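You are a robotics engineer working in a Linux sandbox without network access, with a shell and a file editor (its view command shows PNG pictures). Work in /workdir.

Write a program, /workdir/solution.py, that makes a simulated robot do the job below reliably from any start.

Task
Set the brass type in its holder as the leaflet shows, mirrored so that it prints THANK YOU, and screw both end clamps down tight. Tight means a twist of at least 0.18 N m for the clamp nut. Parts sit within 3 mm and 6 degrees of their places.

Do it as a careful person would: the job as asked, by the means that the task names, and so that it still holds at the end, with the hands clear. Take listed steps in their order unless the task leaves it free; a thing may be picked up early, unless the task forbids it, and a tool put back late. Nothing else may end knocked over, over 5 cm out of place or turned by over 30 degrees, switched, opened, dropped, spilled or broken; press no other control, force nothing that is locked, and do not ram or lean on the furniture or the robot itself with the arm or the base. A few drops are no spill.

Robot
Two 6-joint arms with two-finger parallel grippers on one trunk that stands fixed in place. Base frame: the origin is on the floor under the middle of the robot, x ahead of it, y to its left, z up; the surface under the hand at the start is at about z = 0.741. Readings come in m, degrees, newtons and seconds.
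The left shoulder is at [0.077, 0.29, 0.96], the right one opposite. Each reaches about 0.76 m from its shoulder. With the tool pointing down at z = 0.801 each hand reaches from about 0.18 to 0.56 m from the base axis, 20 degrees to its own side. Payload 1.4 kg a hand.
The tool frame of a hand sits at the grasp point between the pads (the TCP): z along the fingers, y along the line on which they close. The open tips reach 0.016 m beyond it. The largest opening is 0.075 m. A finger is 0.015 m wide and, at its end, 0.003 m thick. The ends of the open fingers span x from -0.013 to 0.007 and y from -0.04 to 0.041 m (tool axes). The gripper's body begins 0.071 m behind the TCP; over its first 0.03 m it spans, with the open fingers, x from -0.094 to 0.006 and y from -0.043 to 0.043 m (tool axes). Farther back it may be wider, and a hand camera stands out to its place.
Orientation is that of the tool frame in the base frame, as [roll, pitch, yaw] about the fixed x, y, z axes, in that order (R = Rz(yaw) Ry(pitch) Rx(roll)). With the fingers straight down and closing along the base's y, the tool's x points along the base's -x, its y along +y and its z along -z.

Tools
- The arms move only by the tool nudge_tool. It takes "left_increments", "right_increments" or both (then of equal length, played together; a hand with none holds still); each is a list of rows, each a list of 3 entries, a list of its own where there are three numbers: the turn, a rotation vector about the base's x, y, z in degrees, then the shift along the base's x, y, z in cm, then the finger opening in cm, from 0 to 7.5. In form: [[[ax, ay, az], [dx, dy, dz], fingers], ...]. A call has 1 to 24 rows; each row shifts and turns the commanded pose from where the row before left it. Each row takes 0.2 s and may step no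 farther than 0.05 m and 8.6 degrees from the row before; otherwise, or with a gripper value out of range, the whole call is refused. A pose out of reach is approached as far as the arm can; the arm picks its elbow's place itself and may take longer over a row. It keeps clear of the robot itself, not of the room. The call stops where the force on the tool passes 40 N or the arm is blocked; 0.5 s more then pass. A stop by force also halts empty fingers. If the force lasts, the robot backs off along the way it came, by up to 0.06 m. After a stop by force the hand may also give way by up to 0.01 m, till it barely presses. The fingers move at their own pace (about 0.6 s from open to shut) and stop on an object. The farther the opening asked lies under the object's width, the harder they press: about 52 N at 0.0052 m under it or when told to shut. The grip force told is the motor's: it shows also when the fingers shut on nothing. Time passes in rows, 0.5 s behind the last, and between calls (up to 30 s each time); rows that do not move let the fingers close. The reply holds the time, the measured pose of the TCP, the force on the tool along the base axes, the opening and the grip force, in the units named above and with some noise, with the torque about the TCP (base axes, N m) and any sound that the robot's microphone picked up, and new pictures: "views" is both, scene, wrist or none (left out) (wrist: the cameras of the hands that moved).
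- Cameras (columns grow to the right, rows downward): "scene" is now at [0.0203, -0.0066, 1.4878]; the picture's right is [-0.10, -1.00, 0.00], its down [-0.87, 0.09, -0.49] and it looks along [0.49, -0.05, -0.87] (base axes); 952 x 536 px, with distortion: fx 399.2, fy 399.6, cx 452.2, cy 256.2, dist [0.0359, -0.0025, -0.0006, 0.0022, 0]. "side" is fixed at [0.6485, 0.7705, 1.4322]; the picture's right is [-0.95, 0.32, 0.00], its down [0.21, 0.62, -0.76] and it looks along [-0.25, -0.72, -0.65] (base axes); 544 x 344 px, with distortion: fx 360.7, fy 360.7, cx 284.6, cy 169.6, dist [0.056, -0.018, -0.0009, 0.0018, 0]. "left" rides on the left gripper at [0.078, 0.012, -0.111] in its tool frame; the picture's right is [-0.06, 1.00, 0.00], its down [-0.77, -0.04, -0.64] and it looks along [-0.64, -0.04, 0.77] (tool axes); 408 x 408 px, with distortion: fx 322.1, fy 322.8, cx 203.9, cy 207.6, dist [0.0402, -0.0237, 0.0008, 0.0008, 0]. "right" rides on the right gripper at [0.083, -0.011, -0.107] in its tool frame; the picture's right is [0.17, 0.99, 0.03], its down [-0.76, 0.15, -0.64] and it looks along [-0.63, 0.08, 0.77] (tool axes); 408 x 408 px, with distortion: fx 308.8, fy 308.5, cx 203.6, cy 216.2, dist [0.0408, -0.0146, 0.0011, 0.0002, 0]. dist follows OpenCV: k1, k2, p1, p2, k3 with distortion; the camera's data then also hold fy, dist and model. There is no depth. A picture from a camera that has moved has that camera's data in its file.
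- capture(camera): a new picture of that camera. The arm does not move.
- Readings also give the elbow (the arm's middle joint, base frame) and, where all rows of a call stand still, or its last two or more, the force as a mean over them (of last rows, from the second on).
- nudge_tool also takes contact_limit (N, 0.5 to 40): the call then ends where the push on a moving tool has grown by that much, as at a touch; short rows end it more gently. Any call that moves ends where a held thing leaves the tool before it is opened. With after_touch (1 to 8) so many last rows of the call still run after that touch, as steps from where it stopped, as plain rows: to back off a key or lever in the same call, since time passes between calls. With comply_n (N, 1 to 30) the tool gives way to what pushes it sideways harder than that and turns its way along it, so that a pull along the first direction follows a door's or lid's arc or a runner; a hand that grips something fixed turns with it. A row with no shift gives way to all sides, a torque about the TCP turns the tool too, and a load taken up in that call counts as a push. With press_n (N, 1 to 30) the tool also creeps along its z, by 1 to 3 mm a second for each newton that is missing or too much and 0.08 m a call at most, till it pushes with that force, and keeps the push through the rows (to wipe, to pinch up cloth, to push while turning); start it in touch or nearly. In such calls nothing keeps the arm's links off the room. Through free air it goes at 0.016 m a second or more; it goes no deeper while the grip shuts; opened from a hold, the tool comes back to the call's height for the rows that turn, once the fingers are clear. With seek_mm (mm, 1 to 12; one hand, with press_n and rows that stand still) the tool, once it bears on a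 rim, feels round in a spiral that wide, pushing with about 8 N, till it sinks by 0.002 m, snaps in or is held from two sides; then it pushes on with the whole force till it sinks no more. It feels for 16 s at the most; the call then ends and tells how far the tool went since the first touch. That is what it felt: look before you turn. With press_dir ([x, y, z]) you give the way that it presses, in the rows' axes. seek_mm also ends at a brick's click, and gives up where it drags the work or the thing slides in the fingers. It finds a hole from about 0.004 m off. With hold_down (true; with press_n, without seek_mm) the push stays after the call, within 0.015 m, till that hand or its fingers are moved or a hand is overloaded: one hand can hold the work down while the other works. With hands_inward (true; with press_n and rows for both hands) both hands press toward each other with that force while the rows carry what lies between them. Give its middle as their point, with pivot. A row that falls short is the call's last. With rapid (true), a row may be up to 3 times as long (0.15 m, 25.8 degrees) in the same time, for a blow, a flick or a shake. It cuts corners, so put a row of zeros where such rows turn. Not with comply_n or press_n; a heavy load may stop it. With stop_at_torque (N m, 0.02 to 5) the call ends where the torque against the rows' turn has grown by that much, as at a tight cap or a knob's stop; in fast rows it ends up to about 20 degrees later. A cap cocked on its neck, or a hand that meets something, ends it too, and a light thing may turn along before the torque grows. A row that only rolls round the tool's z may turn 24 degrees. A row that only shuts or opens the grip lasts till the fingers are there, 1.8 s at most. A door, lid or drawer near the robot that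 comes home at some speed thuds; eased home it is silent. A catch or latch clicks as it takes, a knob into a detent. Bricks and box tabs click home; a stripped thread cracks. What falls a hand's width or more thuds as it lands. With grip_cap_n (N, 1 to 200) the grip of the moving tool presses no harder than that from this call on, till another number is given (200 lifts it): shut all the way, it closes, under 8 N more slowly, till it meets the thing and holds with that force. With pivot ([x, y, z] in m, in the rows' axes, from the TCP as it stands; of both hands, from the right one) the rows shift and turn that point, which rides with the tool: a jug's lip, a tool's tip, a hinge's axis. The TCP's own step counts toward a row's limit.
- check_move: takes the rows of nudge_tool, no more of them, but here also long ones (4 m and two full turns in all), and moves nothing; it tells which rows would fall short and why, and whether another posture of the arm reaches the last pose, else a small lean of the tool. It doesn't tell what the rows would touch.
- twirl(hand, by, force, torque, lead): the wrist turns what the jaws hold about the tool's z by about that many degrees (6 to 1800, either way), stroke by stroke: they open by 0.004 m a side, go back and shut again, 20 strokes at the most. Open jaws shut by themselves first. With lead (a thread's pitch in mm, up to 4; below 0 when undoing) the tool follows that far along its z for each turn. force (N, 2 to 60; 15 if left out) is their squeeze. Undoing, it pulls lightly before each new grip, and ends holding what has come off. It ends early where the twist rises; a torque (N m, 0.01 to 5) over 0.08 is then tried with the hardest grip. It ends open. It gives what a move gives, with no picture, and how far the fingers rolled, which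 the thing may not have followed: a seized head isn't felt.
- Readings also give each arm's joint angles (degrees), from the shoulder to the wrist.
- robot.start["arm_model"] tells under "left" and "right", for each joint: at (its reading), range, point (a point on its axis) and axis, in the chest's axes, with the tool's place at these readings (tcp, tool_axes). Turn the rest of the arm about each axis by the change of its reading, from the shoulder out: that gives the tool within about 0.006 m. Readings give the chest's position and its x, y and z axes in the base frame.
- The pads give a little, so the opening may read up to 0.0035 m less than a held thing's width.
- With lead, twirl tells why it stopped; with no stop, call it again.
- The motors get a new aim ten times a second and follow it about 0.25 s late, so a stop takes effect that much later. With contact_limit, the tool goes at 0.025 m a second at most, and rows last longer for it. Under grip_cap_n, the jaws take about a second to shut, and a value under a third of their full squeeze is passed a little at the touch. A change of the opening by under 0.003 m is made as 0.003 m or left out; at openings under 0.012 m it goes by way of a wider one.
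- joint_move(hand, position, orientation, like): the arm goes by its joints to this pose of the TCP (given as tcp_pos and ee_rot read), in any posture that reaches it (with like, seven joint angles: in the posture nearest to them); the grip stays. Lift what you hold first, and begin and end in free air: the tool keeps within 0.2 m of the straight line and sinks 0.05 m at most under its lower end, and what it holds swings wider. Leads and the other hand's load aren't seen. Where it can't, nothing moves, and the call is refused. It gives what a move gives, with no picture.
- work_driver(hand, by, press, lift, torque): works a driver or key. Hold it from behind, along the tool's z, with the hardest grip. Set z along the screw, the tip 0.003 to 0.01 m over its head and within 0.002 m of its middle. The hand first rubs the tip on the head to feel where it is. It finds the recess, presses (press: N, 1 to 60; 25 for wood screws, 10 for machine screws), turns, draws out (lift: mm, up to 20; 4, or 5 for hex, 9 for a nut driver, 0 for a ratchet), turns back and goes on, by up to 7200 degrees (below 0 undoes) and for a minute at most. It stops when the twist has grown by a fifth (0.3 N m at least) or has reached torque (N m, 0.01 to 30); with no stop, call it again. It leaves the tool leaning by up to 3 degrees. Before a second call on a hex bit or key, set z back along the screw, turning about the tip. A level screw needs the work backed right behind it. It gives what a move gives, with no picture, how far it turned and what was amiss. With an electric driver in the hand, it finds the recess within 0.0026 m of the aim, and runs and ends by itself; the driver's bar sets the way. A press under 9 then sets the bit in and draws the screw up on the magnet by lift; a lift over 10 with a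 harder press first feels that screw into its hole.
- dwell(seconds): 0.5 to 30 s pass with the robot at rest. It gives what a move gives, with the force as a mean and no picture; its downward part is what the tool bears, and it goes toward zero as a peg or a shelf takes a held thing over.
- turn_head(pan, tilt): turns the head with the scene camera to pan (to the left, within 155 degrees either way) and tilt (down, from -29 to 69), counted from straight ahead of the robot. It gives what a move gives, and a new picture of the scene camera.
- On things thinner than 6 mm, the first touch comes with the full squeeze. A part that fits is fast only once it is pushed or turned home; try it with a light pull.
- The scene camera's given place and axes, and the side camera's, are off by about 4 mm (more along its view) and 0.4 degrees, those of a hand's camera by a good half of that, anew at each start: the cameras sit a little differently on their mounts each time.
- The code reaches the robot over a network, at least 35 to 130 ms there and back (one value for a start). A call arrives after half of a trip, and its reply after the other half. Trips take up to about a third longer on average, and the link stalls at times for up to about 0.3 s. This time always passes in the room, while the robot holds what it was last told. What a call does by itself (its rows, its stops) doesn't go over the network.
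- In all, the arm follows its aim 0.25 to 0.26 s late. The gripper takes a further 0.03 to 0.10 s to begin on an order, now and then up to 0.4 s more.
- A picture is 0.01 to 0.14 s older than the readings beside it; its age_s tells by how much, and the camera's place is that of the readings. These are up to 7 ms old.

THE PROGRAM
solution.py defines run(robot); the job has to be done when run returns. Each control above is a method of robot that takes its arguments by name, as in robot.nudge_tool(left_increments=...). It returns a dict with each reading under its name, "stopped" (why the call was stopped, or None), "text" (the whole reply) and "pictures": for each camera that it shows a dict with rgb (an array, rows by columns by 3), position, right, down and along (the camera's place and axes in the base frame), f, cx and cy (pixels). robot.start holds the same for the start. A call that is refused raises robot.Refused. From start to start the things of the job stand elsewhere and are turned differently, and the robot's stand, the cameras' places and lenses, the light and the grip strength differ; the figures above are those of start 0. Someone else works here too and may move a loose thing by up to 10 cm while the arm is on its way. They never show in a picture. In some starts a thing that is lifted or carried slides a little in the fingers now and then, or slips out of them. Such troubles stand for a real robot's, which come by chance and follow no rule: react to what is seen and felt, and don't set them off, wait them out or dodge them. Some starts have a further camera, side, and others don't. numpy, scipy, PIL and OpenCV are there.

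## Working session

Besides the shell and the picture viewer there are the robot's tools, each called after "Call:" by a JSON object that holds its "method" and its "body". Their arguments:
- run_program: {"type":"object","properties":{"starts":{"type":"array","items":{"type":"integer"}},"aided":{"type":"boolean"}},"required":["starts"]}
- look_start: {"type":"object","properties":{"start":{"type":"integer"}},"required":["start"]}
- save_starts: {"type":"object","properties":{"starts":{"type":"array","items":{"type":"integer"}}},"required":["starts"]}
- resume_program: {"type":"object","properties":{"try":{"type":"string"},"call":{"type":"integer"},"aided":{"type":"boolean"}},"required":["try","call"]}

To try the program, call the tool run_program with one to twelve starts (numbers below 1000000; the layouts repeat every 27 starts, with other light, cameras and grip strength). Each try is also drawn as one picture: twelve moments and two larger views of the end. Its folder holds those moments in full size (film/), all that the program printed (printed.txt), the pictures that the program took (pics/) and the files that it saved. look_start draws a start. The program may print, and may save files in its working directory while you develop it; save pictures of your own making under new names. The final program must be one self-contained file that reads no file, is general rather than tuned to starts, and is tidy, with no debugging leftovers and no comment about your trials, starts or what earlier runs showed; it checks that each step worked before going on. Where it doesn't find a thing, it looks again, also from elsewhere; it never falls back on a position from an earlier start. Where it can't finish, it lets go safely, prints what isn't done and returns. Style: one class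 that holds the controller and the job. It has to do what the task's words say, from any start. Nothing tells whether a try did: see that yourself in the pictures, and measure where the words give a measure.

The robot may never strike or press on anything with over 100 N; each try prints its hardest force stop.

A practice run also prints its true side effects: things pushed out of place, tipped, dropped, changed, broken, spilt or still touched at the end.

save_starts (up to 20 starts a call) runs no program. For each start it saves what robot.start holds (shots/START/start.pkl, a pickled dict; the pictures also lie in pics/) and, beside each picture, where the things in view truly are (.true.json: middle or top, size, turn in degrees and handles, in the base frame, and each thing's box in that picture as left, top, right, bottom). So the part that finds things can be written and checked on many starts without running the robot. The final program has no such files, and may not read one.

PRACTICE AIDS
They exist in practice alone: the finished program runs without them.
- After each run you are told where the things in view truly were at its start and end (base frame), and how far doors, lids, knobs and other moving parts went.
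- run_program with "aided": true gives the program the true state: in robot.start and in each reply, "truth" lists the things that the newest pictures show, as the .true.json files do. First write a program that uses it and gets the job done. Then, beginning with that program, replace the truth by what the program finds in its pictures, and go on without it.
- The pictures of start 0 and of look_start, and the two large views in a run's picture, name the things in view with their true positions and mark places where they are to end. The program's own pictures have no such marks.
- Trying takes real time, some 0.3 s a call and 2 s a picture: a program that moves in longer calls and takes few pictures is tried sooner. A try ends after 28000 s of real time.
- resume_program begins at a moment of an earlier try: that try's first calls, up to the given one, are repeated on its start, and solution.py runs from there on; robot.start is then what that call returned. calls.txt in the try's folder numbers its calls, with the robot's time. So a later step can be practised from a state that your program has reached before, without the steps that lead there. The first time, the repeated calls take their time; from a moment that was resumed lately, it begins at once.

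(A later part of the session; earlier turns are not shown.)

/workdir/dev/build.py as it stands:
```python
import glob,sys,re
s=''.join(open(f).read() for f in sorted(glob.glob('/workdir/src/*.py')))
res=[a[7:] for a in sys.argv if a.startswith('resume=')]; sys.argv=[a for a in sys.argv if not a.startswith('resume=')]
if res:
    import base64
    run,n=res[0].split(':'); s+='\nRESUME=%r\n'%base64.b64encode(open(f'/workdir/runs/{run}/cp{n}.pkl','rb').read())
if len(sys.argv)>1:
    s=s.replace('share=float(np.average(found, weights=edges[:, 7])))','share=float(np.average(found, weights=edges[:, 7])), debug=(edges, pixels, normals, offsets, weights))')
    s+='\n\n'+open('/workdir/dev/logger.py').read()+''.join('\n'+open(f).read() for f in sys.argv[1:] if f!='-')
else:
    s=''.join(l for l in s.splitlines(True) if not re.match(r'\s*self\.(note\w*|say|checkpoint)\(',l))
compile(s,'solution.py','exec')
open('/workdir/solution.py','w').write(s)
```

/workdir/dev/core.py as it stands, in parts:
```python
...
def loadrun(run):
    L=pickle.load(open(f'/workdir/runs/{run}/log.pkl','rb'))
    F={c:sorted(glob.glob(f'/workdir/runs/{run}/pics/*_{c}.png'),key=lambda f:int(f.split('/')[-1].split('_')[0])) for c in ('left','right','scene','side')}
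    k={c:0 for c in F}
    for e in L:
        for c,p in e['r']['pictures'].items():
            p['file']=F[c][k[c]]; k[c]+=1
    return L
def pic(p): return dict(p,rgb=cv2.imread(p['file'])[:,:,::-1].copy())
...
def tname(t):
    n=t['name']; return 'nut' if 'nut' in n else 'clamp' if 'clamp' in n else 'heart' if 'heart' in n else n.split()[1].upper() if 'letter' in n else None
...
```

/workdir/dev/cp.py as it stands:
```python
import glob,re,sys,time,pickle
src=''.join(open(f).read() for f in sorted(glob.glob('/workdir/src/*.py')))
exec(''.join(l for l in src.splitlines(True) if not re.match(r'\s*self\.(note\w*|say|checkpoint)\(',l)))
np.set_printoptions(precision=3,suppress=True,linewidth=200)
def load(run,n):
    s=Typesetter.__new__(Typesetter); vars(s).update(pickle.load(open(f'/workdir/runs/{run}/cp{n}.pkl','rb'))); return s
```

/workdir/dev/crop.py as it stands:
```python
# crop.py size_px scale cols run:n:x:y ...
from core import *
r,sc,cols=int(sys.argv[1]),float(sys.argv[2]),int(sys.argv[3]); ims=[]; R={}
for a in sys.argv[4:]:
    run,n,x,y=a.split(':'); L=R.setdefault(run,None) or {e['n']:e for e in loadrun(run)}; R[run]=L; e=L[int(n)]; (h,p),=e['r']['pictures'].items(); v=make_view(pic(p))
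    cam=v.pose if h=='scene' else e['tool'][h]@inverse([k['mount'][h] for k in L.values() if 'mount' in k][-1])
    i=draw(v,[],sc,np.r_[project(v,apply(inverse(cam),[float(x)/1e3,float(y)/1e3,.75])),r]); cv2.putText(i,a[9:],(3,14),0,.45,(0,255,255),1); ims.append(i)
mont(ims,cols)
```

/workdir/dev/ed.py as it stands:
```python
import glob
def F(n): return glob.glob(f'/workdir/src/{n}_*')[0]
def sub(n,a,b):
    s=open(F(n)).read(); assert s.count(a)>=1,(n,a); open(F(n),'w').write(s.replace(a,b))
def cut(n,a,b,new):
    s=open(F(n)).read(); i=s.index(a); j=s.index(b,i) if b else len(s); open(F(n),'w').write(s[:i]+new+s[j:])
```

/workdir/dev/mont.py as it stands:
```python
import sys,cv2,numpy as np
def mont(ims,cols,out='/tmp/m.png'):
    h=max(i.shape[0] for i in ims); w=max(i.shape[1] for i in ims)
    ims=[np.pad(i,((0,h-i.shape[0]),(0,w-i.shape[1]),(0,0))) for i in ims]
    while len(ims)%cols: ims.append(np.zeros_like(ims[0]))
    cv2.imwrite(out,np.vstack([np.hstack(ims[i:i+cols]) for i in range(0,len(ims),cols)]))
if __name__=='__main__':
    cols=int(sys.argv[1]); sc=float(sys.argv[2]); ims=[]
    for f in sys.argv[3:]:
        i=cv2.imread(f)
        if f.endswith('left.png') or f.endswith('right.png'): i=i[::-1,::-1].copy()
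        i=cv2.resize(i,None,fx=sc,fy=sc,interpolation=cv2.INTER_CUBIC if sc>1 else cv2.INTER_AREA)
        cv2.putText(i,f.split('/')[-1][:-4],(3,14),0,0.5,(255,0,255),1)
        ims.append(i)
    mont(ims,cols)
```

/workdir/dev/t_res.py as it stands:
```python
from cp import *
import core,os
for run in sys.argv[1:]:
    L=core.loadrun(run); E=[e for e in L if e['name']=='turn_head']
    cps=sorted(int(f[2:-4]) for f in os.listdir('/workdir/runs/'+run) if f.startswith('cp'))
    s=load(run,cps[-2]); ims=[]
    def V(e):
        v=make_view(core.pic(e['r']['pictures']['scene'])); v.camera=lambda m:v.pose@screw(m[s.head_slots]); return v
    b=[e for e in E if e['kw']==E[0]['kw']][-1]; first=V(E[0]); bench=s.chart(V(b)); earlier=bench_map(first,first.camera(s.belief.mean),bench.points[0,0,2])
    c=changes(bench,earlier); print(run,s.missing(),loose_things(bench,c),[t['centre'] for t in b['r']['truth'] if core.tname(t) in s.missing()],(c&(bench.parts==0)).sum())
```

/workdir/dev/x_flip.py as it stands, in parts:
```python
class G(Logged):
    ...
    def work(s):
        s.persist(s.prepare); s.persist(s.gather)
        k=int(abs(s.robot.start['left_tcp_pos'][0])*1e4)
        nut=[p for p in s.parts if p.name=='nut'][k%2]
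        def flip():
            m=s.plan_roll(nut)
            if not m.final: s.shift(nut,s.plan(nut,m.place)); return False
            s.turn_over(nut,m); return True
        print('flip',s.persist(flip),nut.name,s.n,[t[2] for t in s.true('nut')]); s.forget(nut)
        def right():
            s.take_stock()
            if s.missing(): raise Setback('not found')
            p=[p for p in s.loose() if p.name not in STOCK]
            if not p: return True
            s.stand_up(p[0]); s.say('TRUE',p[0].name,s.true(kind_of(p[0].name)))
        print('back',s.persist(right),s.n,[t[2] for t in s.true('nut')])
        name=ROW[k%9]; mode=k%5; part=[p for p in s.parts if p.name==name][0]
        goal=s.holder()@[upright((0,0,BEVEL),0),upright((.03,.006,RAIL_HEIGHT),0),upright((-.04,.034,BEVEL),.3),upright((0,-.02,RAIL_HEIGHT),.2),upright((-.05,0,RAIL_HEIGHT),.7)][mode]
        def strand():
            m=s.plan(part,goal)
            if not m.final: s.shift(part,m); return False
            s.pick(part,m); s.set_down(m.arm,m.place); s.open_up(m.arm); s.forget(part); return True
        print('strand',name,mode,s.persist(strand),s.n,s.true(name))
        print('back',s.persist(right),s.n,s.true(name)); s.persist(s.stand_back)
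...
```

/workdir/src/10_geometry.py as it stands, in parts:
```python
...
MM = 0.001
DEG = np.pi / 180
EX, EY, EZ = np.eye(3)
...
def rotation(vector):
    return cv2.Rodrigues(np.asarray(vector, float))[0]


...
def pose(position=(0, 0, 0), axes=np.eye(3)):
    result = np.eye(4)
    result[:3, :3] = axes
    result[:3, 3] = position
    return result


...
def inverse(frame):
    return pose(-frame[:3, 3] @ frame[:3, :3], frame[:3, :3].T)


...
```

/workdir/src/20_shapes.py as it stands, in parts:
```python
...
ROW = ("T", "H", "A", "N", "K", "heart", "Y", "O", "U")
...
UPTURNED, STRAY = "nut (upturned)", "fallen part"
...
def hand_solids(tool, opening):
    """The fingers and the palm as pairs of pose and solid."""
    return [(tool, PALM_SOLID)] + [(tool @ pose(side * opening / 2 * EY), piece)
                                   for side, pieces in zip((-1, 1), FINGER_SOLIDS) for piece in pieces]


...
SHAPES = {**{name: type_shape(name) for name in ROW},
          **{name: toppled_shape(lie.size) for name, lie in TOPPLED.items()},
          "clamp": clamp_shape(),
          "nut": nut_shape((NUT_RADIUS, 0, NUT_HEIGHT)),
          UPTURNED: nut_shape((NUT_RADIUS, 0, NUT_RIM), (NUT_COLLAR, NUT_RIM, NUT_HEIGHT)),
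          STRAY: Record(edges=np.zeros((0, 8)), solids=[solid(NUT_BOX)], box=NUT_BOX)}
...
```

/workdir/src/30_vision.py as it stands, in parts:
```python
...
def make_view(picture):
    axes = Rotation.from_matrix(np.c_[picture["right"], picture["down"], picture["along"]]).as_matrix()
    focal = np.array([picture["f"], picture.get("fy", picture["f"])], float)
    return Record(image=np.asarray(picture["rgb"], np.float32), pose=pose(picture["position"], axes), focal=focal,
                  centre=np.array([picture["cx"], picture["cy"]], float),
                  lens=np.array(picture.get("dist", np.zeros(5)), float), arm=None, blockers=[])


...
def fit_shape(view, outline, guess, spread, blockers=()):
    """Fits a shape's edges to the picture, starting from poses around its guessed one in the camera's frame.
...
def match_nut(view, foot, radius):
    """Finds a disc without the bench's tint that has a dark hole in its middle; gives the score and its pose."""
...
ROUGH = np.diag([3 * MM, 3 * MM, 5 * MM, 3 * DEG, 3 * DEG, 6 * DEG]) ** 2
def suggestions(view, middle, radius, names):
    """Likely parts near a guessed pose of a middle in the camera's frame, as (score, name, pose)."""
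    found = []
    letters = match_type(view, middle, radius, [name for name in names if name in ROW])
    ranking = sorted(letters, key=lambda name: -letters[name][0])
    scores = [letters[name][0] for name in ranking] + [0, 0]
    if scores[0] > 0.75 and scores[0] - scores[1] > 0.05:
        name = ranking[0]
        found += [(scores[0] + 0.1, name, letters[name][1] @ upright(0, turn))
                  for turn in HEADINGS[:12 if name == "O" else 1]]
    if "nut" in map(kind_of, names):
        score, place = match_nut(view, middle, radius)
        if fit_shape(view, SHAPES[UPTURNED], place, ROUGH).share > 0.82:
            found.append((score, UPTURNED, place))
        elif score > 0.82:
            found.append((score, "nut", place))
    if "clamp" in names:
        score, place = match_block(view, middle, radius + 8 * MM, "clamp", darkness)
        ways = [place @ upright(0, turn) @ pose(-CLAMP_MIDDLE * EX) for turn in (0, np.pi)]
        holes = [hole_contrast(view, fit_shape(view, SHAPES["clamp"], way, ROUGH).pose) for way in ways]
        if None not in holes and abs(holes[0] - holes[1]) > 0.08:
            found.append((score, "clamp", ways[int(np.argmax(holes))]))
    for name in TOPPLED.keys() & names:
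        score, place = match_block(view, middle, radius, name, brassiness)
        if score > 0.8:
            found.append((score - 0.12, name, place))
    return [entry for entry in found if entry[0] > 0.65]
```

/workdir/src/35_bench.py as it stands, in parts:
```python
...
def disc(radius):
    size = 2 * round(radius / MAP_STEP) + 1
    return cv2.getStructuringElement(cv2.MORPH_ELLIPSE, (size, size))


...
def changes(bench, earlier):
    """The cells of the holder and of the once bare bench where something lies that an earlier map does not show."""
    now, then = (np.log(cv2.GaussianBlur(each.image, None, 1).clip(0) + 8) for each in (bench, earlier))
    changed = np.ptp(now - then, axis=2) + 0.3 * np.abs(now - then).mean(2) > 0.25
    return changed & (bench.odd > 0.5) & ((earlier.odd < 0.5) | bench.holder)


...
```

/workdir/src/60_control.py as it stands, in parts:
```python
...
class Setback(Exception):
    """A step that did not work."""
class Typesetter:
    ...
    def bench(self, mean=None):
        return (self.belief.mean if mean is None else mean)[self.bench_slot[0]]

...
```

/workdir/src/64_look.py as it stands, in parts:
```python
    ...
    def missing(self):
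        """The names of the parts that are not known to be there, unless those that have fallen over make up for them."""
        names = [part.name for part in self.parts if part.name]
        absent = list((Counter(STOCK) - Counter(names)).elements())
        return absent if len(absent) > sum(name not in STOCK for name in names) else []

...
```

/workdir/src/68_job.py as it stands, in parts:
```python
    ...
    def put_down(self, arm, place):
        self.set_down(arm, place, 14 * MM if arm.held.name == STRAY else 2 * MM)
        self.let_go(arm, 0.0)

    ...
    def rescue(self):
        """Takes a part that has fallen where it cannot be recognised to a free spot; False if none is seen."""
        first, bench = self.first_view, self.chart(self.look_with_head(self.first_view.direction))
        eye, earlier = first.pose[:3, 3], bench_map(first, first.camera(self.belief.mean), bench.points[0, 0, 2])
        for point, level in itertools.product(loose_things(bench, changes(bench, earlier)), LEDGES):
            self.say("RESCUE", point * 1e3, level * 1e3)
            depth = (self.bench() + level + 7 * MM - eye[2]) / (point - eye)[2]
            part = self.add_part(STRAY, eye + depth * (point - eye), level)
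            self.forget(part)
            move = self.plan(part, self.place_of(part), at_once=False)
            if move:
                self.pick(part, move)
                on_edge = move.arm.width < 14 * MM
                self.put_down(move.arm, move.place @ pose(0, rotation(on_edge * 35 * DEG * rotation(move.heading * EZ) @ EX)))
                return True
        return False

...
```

```bash
cd /workdir/dev; grep -h "recognise \[" ../runs/040_start55/notes.txt | awk -F'[][]' '$2>150' | head -14 | cut -c1-120; grep -h "recognise \[" ../runs/040_start58/notes.txt | awk -F'[][]' '$2>660' | head -5 | cut -c1-120; sed -n '/^\[80\] MOVE/,/^\[186\]/p' ../runs/040_start55/notes.txt | grep -v "lower\|odd\|holder" | cut -c1-120 | head -40
```

```text
[176]    recognise [ 405.9 -197.1] []
[178]    recognise [ 405.9 -197.1] []
[180]    recognise [ 405.9 -197.1] []
[182]    recognise [ 405.9 -197.9] []
[184]    recognise [ 405.9 -197.9] []
[186]    recognise [ 405.9 -197.9] []
[191]    recognise [ 404. -198.] []
[193]    recognise [ 404. -198.] []
[195]    recognise [ 404. -198.] []
[203]    recognise [ 650. -536.] []
[205]    recognise [ 650. -536.] []
[207]    recognise [ 650. -536.] []
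[209]    recognise [ 692. -568.] []
[211]    recognise [ 692. -568.] []
[666]    recognise [380.  -6.] []
[668]    recognise [380.  -6.] []
[670]    recognise [380.  -6.] []
[677]    recognise [504. 296.] []
[679]    recognise [504. 296.] []
[80] MOVE nut right 330.0 47.0 0.2 True 2.29
[84]     fit track nut 1.00 48 [ 0.4 -1.6 -1.2 -0.2  0.4 -0. ]
[86]     fit track nut 0.98 48 [ 0.7 -1.5 -1.  -0.1  0.3 -0. ]
[91]   grasp error [ 1.  -0.3  0.6  0.1 -0.1  0.2]
[92]   width 24.7 25.4
[93]     fit grip 1.00 36 [-0.4  0.2 -0.3  0.1  0.2 -0. ]
[93]   moved by closing [-1.   0.1 -0.   0.1 -0.1  0. ]
[97]     fit grip 0.92 36 [-0.1  0.   0.1  0.3  0.5 -0. ]
[101]   touched down [ 2.1 10.1 10.2  1.4 -5.8  5.3]
[119]   width 0.0 25.4
[119] SETBACK the nut was not gripped
[119] CHECKPOINT flip 
[121] MOVE nut right 330.0 47.0 0.2 True 2.29
[125]     fit track nut 0.50 48 [-0.3 -2.6  4.2 -0.2  0.1 -0.1]
[125]     fit search nut 1.00 48 [ 5.6 15.7 -1.  -0.3  0.  -0. ]
[127]     fit track nut 1.00 48 [ 0.2 -0.1 -0.1 -0.2  0.  -0. ]
[131]   grasp error [-0.6  1.1 -0.1  0.1  0.   0. ]
[132]   width 24.3 25.4
[133]     fit grip 1.00 36 [-0.   0.   0.5 -0.9  0.9 -0. ]
[133]   moved by closing [ 1.9  1.9 -0.   0.2 -0.1  0. ]
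[137]     fit grip 0.88 34 [-0.1  0.1  0.1  0.2  0.7 -0. ]
[142]   touched down [ 3.  10.5 10.   1.6 -6.8  6.6]
[156]   width 24.4 25.4
[160]     fit grip 0.44 36 [-0.7 -0.1 -0.2  0.1 -1.6  0. ]
[169]   touched down [-1.4 -0.4 -4.7  0.2  0.4  0.1]
[173]     fit track nut 0.50 48 [ 2.1 -2.5 -0.4  0.1  0.  -0. ]
[176]    recognise [ 405.9 -197.1] []
[176]     fit track nut 0.48 48 [-0.4  5.5  0.5 -0.5  0.   0.1]
[178]    recognise [ 405.9 -197.1] []
[178]     fit track nut 0.58 48 [1.7 1.3 0.9 0.1 0.3 0. ]
[180]    recognise [ 405.9 -197.1] []
[180]     fit track nut 0.60 48 [ 0.7 -1.9  0.9 -0.1 -0.2 -0. ]
[182]    recognise [ 405.9 -197.9] []
[184]    recognise [ 405.9 -197.9] []
[186]    recognise [ 405.9 -197.9] []
```

```bash
cd /workdir/dev; python3 crop.py 45 2.5 6 040_start55:{191,193,195}:402:-198 040_start58:{666,668,670}:378:-5
```

```text
(no output)
```

View /tmp/m.png

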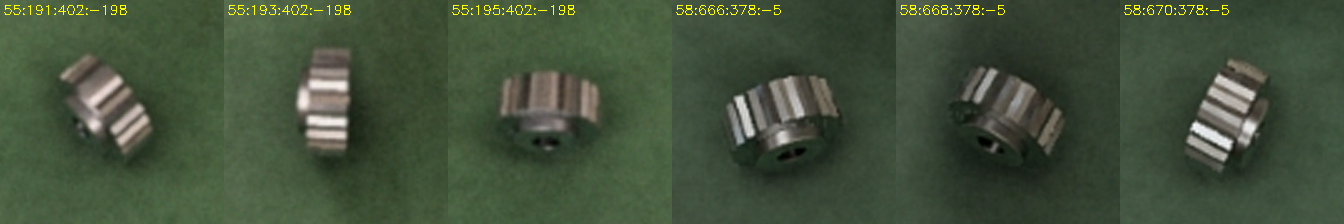

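```bash
cd /workdir/dev; python3 - <<'EOF'
from ed import *
sub(35,'''    return changed & (bench.odd > 0.5) & ((earlier.odd < 0.5) | bench.holder)''','''    return cv2.dilate(changed.astype(np.uint8), disc(2 * MM)) * bench.odd * ((earlier.odd < 0.5) | bench.holder)''')
cut(68,'''                on_edge = move.arm.width''','''                return True
        return False

    def take_stock''','''                tilt = 0 if set(self.missing()) & set(ROW) else 35 * DEG
                axis = rotation(move.heading * EZ) @ (EX if move.arm.width < 14 * MM else EY)
                self.put_down(move.arm, move.place @ pose(0, rotation(tilt * axis)))
''')
sub(68,'''to a free spot; False if none is seen."""''','''to a free spot; False if none is seen.

        A nut or a clamp may be standing on edge, so it is put down aslant and falls flat.
        """''')
s=open('x_flip.py').read()
s=s.replace("if s.missing(): raise Setback('not found')","if s.missing():\n                s.lost=getattr(s,'lost',0)+1; print('lost',s.missing()); return s.lost>1").replace("mode=k%5","mode=int(abs(s.robot.start['left_tcp_pos'][1])*1e4)%5")
open('x_flip.py','w').write(s)
EOF
python3 t_res.py 040_start{55,58}; cd ..; python3 dev/build.py dev/x_flip.py
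```

```text
Traceback (most recent call last):
  File "/workdir/dev/t_res.py", line 10, in <module>
    c=changes(bench,earlier); print(run,s.missing(),loose_things(bench,c),[t['centre'] for t in b['r']['truth'] if core.tname(t) in s.missing()],(c&(bench.parts==0)).sum())
                                                                                                                                                  ~^^~~~~~~~~~~~~~~~
TypeError: ufunc 'bitwise_and' not supported for the input types, and the inputs could not be safely coerced to any supported types according to the casting rule ''safe''
```

Call:
{"method": "run_program", "body": {"starts": [47,55,39,56,54,58], "aided": true}}

```text
start 47: the program ran to its end; ended at 541 s after 349 calls; force stops 0; side effects: none; picture: runs/041_start47/film.png
truly, at the start (base frame, m): letter t type middle [0.453, -0.308, 0.742], turned -101.0 degrees; letter h type middle [0.446, 0.489, 0.742], turned 116.0 degrees; letter a type middle [0.442, -0.098, 0.742], turned -42.0 degrees; letter n type middle [0.334, -0.048, 0.742], turned 179.0 degrees; letter k type middle [0.448, 0.268, 0.742], turned -8.0 degrees; heart type middle [0.492, 0.226, 0.742], turned 162.0 degrees; letter y type middle [0.522, 0.32, 0.742], turned 108.0 degrees; letter o type middle [0.236, 0.11, 0.742], turned -54.0 degrees; letter u type middle [0.346, -0.203, 0.742], turned -39.0 degrees; end clamp middle [0.357, 0.148, 0.736], turned -138.0 degrees; end clamp middle [0.547, 0.098, 0.736], turned -117.0 degrees; clamp nut middle [0.494, -0.18, 0.737], turned -166.0 degrees; clamp nut middle [0.558, 0.002, 0.737], turned 138.0 degrees; leaflet middle [0.664, 0.36, 0.863], turned -84.0 degrees
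truly, at the end (base frame, m): letter t type middle [0.453, -0.308, 0.742], turned -101.0 degrees; letter h type middle [0.446, 0.489, 0.742], turned 116.0 degrees; letter a type middle [0.418, -0.19, 0.742], turned -119.0 degrees; letter n type middle [0.334, -0.048, 0.742], turned 179.0 degrees; letter k type middle [0.448, 0.268, 0.742], turned -8.0 degrees; heart type middle [0.492, 0.226, 0.742], turned 162.0 degrees; letter y type middle [0.522, 0.32, 0.742], turned 108.0 degrees; letter o type middle [0.236, 0.11, 0.742], turned -54.0 degrees; letter u type middle [0.346, -0.203, 0.742], turned -39.0 degrees; end clamp middle [0.357, 0.148, 0.736], turned -138.0 degrees; end clamp middle [0.547, 0.098, 0.736], turned -117.0 degrees; clamp nut middle [0.494, -0.18, 0.737], turned -166.0 degrees; clamp nut middle [0.423, -0.261, 0.737], turned -170.0 degrees; leaflet middle [0.664, 0.36, 0.863], turned -84.0 degrees
flip True nut 131 [0, 167]
back True 188 [0, 0]
strand A 3 True 217 [([0.432, 0.083, 0.787], -73.0, 1)]
back True 347 [([0.418, -0.19, 0.742], -119.0, 0)]
calls 349 pics 83 t 541 real 511 cpu 36

start 55: the program ran to its end; ended at 676 s after 410 calls; force stops 0; side effects: none; picture: runs/041_start55/film.png
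truly, at the start (base frame, m): letter t type middle [0.521, -0.174, 0.75], turned -25.0 degrees; letter h type middle [0.403, -0.1, 0.75], turned 166.0 degrees; letter a type middle [0.511, 0.405, 0.75], turned -177.0 degrees; letter n type middle [0.54, 0.335, 0.75], turned -124.0 degrees; letter k type middle [0.386, 0.085, 0.75], turned 124.0 degrees; heart type middle [0.581, -0.155, 0.75], turned -24.0 degrees; letter y type middle [0.585, 0.132, 0.75], turned 126.0 degrees; letter o type middle [0.654, 0.224, 0.75], turned -45.0 degrees; letter u type middle [0.568, 0.171, 0.75], turned -171.0 degrees; end clamp middle [0.429, 0.037, 0.744], turned -71.0 degrees; end clamp middle [0.573, 0.469, 0.744], turned 119.0 degrees; clamp nut middle [0.441, -0.132, 0.745], turned -153.0 degrees; clamp nut middle [0.54, -0.254, 0.745], turned 118.0 degrees
truly, at the end (base frame, m): letter t type middle [0.521, -0.174, 0.75], turned -25.0 degrees; letter h type middle [0.403, -0.1, 0.75], turned 166.0 degrees; letter a type middle [0.511, 0.405, 0.75], turned -177.0 degrees; letter n type middle [0.54, 0.335, 0.75], turned -124.0 degrees; letter k type middle [0.313, -0.018, 0.75], turned -119.0 degrees; heart type middle [0.581, -0.155, 0.75], turned -24.0 degrees; letter y type middle [0.585, 0.132, 0.75], turned 126.0 degrees; letter o type middle [0.654, 0.224, 0.75], turned -45.0 degrees; letter u type middle [0.568, 0.171, 0.75], turned -171.0 degrees; end clamp middle [0.429, 0.037, 0.744], turned -71.0 degrees; end clamp middle [0.573, 0.469, 0.744], turned 119.0 degrees; clamp nut middle [0.441, -0.132, 0.745], turned -153.0 degrees; clamp nut middle [0.537, -0.309, 0.745], turned 110.0 degrees; glitter jar middle [0.657, -0.541, 0.767], turned -122.0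 degrees
flip True nut (upturned) 112 [0, 180]
back True 170 [0, 0]
strand K 1 True 196 [([0.494, 0.055, 0.795], -97.0, 2)]
back True 408 [([0.313, -0.018, 0.75], -119.0, 0)]
calls 410 pics 108 t 676 real 617 cpu 52

start 39: the program ran to its end; ended at 531 s after 336 calls; force stops 0; side effects: none; picture: runs/041_start39/film.png
truly, at the start (base frame, m): letter t type middle [0.465, -0.002, 0.749], turned 127.0 degrees; letter h type middle [0.706, 0.021, 0.749], turned 133.0 degrees; letter a type middle [0.384, -0.001, 0.749], turned -121.0 degrees; letter n type middle [0.651, 0.283, 0.749], turned -75.0 degrees; letter k type middle [0.555, -0.167, 0.749], turned -80.0 degrees; heart type middle [0.645, 0.146, 0.749], turned -129.0 degrees; letter y type middle [0.418, 0.298, 0.749], turned 111.0 degrees; letter o type middle [0.513, -0.305, 0.749], turned 126.0 degrees; letter u type middle [0.6, 0.299, 0.749], turned -168.0 degrees; end clamp middle [0.505, -0.398, 0.742], turned 85.0 degrees; end clamp middle [0.453, 0.083, 0.742], turned -151.0 degrees; clamp nut middle [0.486, 0.373, 0.743], turned 103.0 degrees; clamp nut middle [0.394, -0.21, 0.743], turned 157.0 degrees
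truly, at the end (base frame, m): letter t type middle [0.465, -0.002, 0.749], turned 127.0 degrees; letter h type middle [0.366, -0.164, 0.749], turned 47.0 degrees; letter a type middle [0.384, -0.001, 0.749], turned -121.0 degrees; letter n type middle [0.393, -0.122, 0.749], turned 72.0 degrees; letter k type middle [0.555, -0.167, 0.749], turned -80.0 degrees; heart type middle [0.325, -0.002, 0.749], turned -135.0 degrees; letter y type middle [0.418, 0.298, 0.749], turned 111.0 degrees; letter o type middle [0.513, -0.305, 0.749], turned 126.0 degrees; letter u type middle [0.6, 0.299, 0.749], turned -168.0 degrees; end clamp middle [0.505, -0.398, 0.742], turned 85.0 degrees; end clamp middle [0.453, 0.083, 0.742], turned -151.0 degrees; clamp nut middle [0.486, 0.373, 0.743], turned 103.0 degrees; clamp nut middle [0.413, -0.243, 0.743], turned 120.0 degrees
flip True nut (upturned) 183 [0, 180]
back True 245 [0, 0]
Setback: stopped in row 9 (left hand): the held thing left the tool; the commanded pose is now the measured one
Setback: the N is not where it was
Setback: the N is not where it was
Setback: the N is not where it was
Setback: the N is not where it was
Setback: the N is not where it was
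Setback: the N is not where it was
Setback: the N is not where it was
Setback: the N is not where it was
Setback: the N is not where it was
strand N 3 False 326 [([0.393, -0.122, 0.749], 72.0, 0)]
back True 336 [([0.393, -0.122, 0.749], 72.0, 0)]
calls 336 pics 78 t 531 real 485 cpu 49

start 56: the program ran to its end; ended at 1115 s after 722 calls; force stops 0; side effects: none; picture: runs/041_start56/film.png
truly, at the start (base frame, m): letter t type middle [0.328, -0.044, 0.753], turned 154.0 degrees; letter h type middle [0.581, 0.067, 0.753], turned 82.0 degrees; letter a type middle [0.425, -0.025, 0.753], turned -116.0 degrees; letter n type middle [0.61, -0.333, 0.753], turned -32.0 degrees; letter k type middle [0.437, -0.252, 0.753], turned -79.0 degrees; heart type middle [0.556, -0.146, 0.753], turned 53.0 degrees; letter y type middle [0.403, 0.05, 0.753], turned -108.0 degrees; letter o type middle [0.335, 0.004, 0.753], turned 135.0 degrees; letter u type middle [0.625, -0.171, 0.753], turned 36.0 degrees; end clamp middle [0.348, -0.296, 0.747], turned 103.0 degrees; end clamp middle [0.505, 0.29, 0.747], turned 108.0 degrees; clamp nut middle [0.607, -0.396, 0.747], turned 67.0 degrees; clamp nut middle [0.529, -0.283, 0.747], turned -168.0 degrees
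truly, at the end (base frame, m): letter t type middle [0.401, 0.208, 0.753], turned -60.0 degrees; letter h type middle [0.581, 0.067, 0.753], turned 82.0 degrees; letter a type middle [0.425, -0.025, 0.753], turned -116.0 degrees; letter n type middle [0.61, -0.333, 0.753], turned -32.0 degrees; letter k type middle [0.437, -0.252, 0.753], turned -79.0 degrees; heart type middle [0.556, -0.146, 0.753], turned 53.0 degrees; letter y type middle [0.403, 0.05, 0.753], turned -108.0 degrees; letter o type middle [0.335, 0.004, 0.753], turned 135.0 degrees; letter u type middle [0.625, -0.171, 0.753], turned 36.0 degrees; end clamp middle [0.348, -0.296, 0.747], turned 103.0 degrees; end clamp middle [0.505, 0.29, 0.747], turned 108.0 degrees; clamp nut middle [0.381, -0.156, 0.747], turned 92.0 degrees; clamp nut middle [0.529, -0.283, 0.747], turned -168.0 degrees
flip True nut (upturned) 129 [180, 0]
back True 187 [0, 0]
strand T 1 True 210 [([0.487, -0.074, 0.796], -91.0, 1)]
Setback: stopped in row 9 (left hand): the held thing left the tool; the commanded pose is now the measured one
back True 720 [([0.401, 0.208, 0.753], -60.0, 0)]
calls 722 pics 171 t 1115 real 980 cpu 63

start 54: the program ran to its end; ended at 520 s after 322 calls; force stops 0; side effects: none; picture: runs/041_start54/film.png
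truly, at the start (base frame, m): letter t type middle [0.441, 0.245, 0.752], turned -104.0 degrees; letter h type middle [0.341, -0.052, 0.752], turned 72.0 degrees; letter a type middle [0.357, 0.162, 0.752], turned 87.0 degrees; letter n type middle [0.454, -0.304, 0.752], turned 43.0 degrees; letter k type middle [0.259, -0.16, 0.752], turned 57.0 degrees; heart type middle [0.606, 0.135, 0.752], turned -130.0 degrees; letter y type middle [0.614, -0.141, 0.752], turned -157.0 degrees; letter o type middle [0.536, -0.016, 0.752], turned -7.0 degrees; letter u type middle [0.465, 0.355, 0.752], turned -119.0 degrees; end clamp middle [0.339, -0.099, 0.746], turned -20.0 degrees; end clamp middle [0.309, 0.184, 0.746], turned -151.0 degrees; clamp nut middle [0.578, -0.199, 0.747], turned 157.0 degrees; clamp nut middle [0.337, 0.075, 0.747], turned -122.0 degrees; proof card middle [0.741, -0.192, 0.847], turned -85.0 degrees
truly, at the end (base frame, m): letter t type middle [0.441, 0.245, 0.752], turned -104.0 degrees; letter h type middle [0.341, -0.052, 0.752], turned 72.0 degrees; letter a type middle [0.357, 0.162, 0.752], turned 87.0 degrees; letter n type middle [0.454, -0.304, 0.752], turned 43.0 degrees; letter k type middle [0.259, -0.16, 0.752], turned 57.0 degrees; heart type middle [0.606, 0.135, 0.752], turned -130.0 degrees; letter y type middle [0.376, -0.182, 0.752], turned 14.0 degrees; letter o type middle [0.536, -0.016, 0.752], turned -7.0 degrees; letter u type middle [0.465, 0.355, 0.752], turned -119.0 degrees; end clamp middle [0.339, -0.099, 0.746], turned -20.0 degrees; end clamp middle [0.309, 0.184, 0.746], turned -151.0 degrees; clamp nut middle [0.578, -0.199, 0.747], turned 157.0 degrees; clamp nut middle [0.314, 0.032, 0.747],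 turned -120.0 degrees; glitter jar middle [0.651, -0.606, 0.769], turned -133.0 degrees
flip True nut (upturned) 105 [0, 167]
back True 168 [0, 0]
strand Y 1 True 194 [([0.445, -0.017, 0.795], -90.0, 1)]
back True 320 [([0.376, -0.182, 0.752], 14.0, 0)]
calls 322 pics 82 t 520 real 474 cpu 37

start 58: the program ran to its end; ended at 811 s after 490 calls; force stops 0; side effects: none; picture: runs/041_start58/film.png
truly, at the start (base frame, m): letter t type middle [0.573, -0.262, 0.743], turned 55.0 degrees; letter h type middle [0.533, 0.041, 0.743], turned -97.0 degrees; letter a type middle [0.358, 0.126, 0.743], turned 51.0 degrees; letter n type middle [0.544, -0.02, 0.743], turned -127.0 degrees; letter k type middle [0.519, 0.24, 0.743], turned 109.0 degrees; heart type middle [0.642, -0.007, 0.743], turned 74.0 degrees; letter y type middle [0.57, 0.208, 0.743], turned 79.0 degrees; letter o type middle [0.35, -0.167, 0.743], turned -3.0 degrees; letter u type middle [0.582, -0.187, 0.743], turned -108.0 degrees; end clamp middle [0.439, -0.182, 0.737], turned -122.0 degrees; end clamp middle [0.581, 0.098, 0.737], turned 165.0 degrees; clamp nut middle [0.622, -0.135, 0.737], turned -177.0 degrees; clamp nut middle [0.538, -0.162, 0.737], turned -79.0 degrees
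truly, at the end (base frame, m): letter t type middle [0.573, -0.262, 0.743], turned 55.0 degrees; letter h type middle [0.533, 0.041, 0.743], turned -97.0 degrees; letter a type middle [0.358, 0.126, 0.743], turned 51.0 degrees; letter n type middle [0.544, -0.02, 0.743], turned -127.0 degrees; letter k type middle [0.391, 0.22, 0.743], turned 59.0 degrees; heart type middle [0.321, 0.001, 0.743], turned 0.0 degrees; letter y type middle [0.57, 0.208, 0.743], turned 79.0 degrees; letter o type middle [0.35, -0.167, 0.743], turned -3.0 degrees; letter u type middle [0.582, -0.187, 0.743], turned -108.0 degrees; end clamp middle [0.439, -0.182, 0.737], turned -122.0 degrees; end clamp middle [0.581, 0.098, 0.737], turned 165.0 degrees; clamp nut middle [0.384, 0.004, 0.737], turned -151.0 degrees; clamp nut middle [0.538, -0.162, 0.737], turned -79.0 degrees
flip True nut (upturned) 163 [167, 0]
back True 225 [0, 0]
strand K 1 True 252 [([0.494, 0.026, 0.789], -88.0, 1)]
back True 488 [([0.391, 0.22, 0.743], 59.0, 0)]
calls 490 pics 124 t 811 real 717 cpu 54
```

```bash
cd /workdir/dev; for s in 47 54 58; do grep -h "recognise.*nut\|track nut\|search nut" ../runs/041_start$s/notes.txt | awk -F'[][]' -v a=$([ $s = 47 ] && echo 120 || ([ $s = 54 ] && echo 95 || echo 152)) '$2>a && $2<a+28' | cut -c1-130; echo; done; python3 show.py 041_start47 5 .7 120-145
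```

```text
[128]     fit track nut 0.96 48 [-3.1  3.   0.5 -0.2 -0.2  0.1]
[131]    recognise [ 412.7 -239.7] [('nut', 0.88, 0.83)]
[131]     fit recognise nut 0.83 48 [0. 0. 0. 0. 0. 0.]
[136]    recognise [ 412. -240.] [('nut (upturned)', 0.85, 0.86)]
[136]     fit recognise nut (upturned) 0.86 84 [0. 0. 0. 0. 0. 0.]
[142]     fit track nut (upturned) 0.92 76 [-0.3 -1.  -0.8 -0.5  0.6 -0. ]
[144]     fit track nut (upturned) 0.85 75 [ 0.7 -1.4 -0.7 -0.9  0.4 -0. ]

[102]     fit track nut 0.85 48 [-1.9 -0.7 -1.2  0.2 -0.1  0. ]
[105]    recognise [322.1  54.8] [('nut (upturned)', 0.9, 0.95)]
[105]     fit recognise nut (upturned) 0.95 84 [0. 0. 0. 0. 0. 0.]
[110]    recognise [322.  54.] [('nut (upturned)', 0.91, 0.98)]
[110]     fit recognise nut (upturned) 0.98 84 [0. 0. 0. 0. 0. 0.]
[117]     fit track nut (upturned) 0.95 77 [-0.2 -0.8 -0.4 -0.4  1.2 -0. ]
[119]     fit track nut (upturned) 0.95 75 [-0.2 -0.1 -0.4 -0.2  1.  -0. ]

[160]     fit track nut 0.85 48 [-0.8 -0.7 -0.9  0.1 -0.1  0. ]
[163]    recognise [400.8 -16.2] [('nut (upturned)', 0.85, 0.89)]
[163]     fit recognise nut (upturned) 0.89 84 [0. 0. 0. 0. 0. 0.]
[168]    recognise [400. -16.] [('nut (upturned)', 0.85, 0.93)]
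[168]     fit recognise nut (upturned) 0.93 84 [0. 0. 0. 0. 0. 0.]
[175]     fit track nut (upturned) 0.94 77 [-2.1 -0.1  0.5 -0.3  1.5  0. ]
[177]     fit track nut (upturned) 0.92 75 [-1.   1.   0.2  0.7  1.2  0. ]
```

View /tmp/m.png

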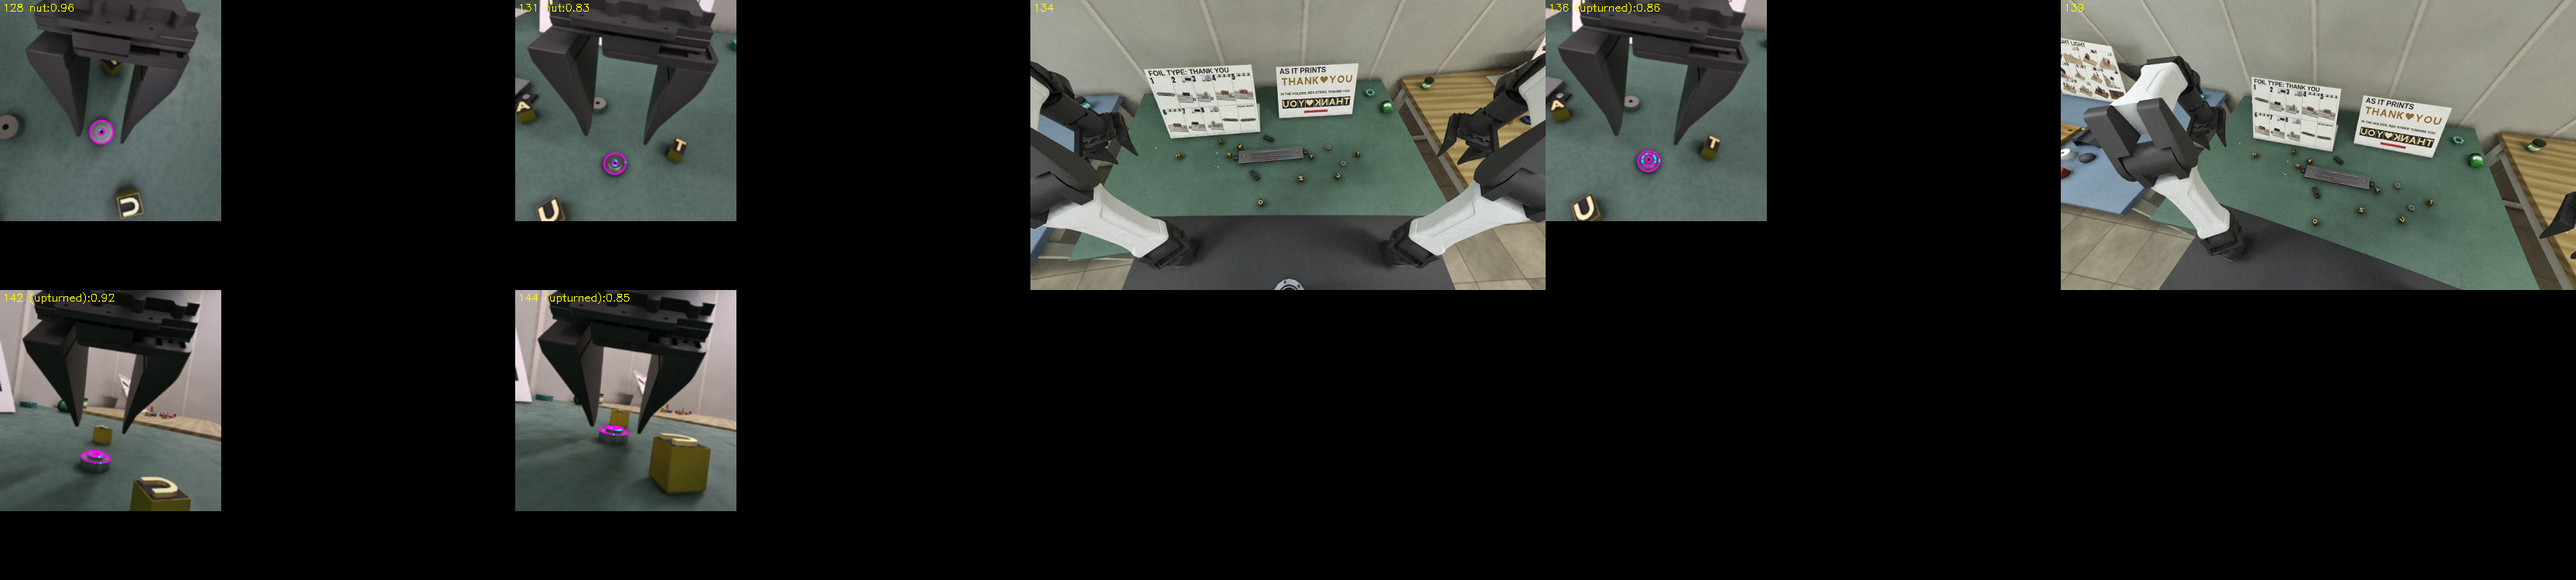

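```bash
cd /workdir/dev; cat > t_up2.py <<'EOF'
from core import *
out=[]
for r in sorted(glob.glob('/workdir/runs/04[01]_*')+glob.glob('/workdir/runs/03[479]_*')):
    L=loadrun(r.split('/')[-1])
    for e in L:
        for f in e['fits']:
            if f['tag'].startswith('recognise nut'):
                (h,p),=e['r']['pictures'].items(); v=make_view(pic(p)); v.blockers=hand_solids(e['mount'][h],e['width'][h]); cam=e['camera']; P=(cam@f['pose'])[:3,3]
                T=[t for t in e['r']['truth'] if tname(t)=='nut']
                if not T: continue
                t=min(T,key=lambda t:np.linalg.norm(t['centre']-P))
                s,pl=match_nut(v,inverse(cam)@pose(P),.016)
                out.append((t['tilt']>90,s,*(fit_shape(v,SHAPES[n],pl,ROUGH).share for n in ('nut',UPTURNED))))
o=np.array(out); print(o[o[:,0]>0].round(2).T); u=o[o[:,0]==0]; print(len(u),np.sort(u[:,3]-u[:,2])[-6:],np.sort(u[:,1])[:5],np.sort(u[:,2])[:5])
EOF
python3 t_up2.py
```

```text
[[1.   1.   1.   1.   1.   1.   1.   1.   1.  ]
 [0.86 0.87 0.86 0.81 0.83 0.88 0.87 0.86 0.87]
 [0.88 0.81 0.9  0.9  0.94 0.88 0.9  0.81 0.85]
 [0.94 0.96 0.95 0.9  0.93 0.87 0.95 0.92 0.92]]
106 [-0.3065 -0.3006 -0.2976 -0.2917 -0.2857 -0.2679] [0.8837 0.884  0.8904 0.8941 0.8949] [0.9375 0.9375 0.9375 0.9583 0.9583]
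```

```bash
cd /workdir/dev; python3 - <<'EOF'
from ed import *
sub(30,'''        if fit_shape(view, SHAPES[UPTURNED], place, ROUGH).share > 0.82:
''','''        plain, collared = (fit_shape(view, SHAPES[name], place, ROUGH).share for name in ("nut", UPTURNED))
        if collared > max(0.72, plain - 0.15):
''')
EOF
cd ..; python3 dev/build.py -
```

```text
(no output)
```

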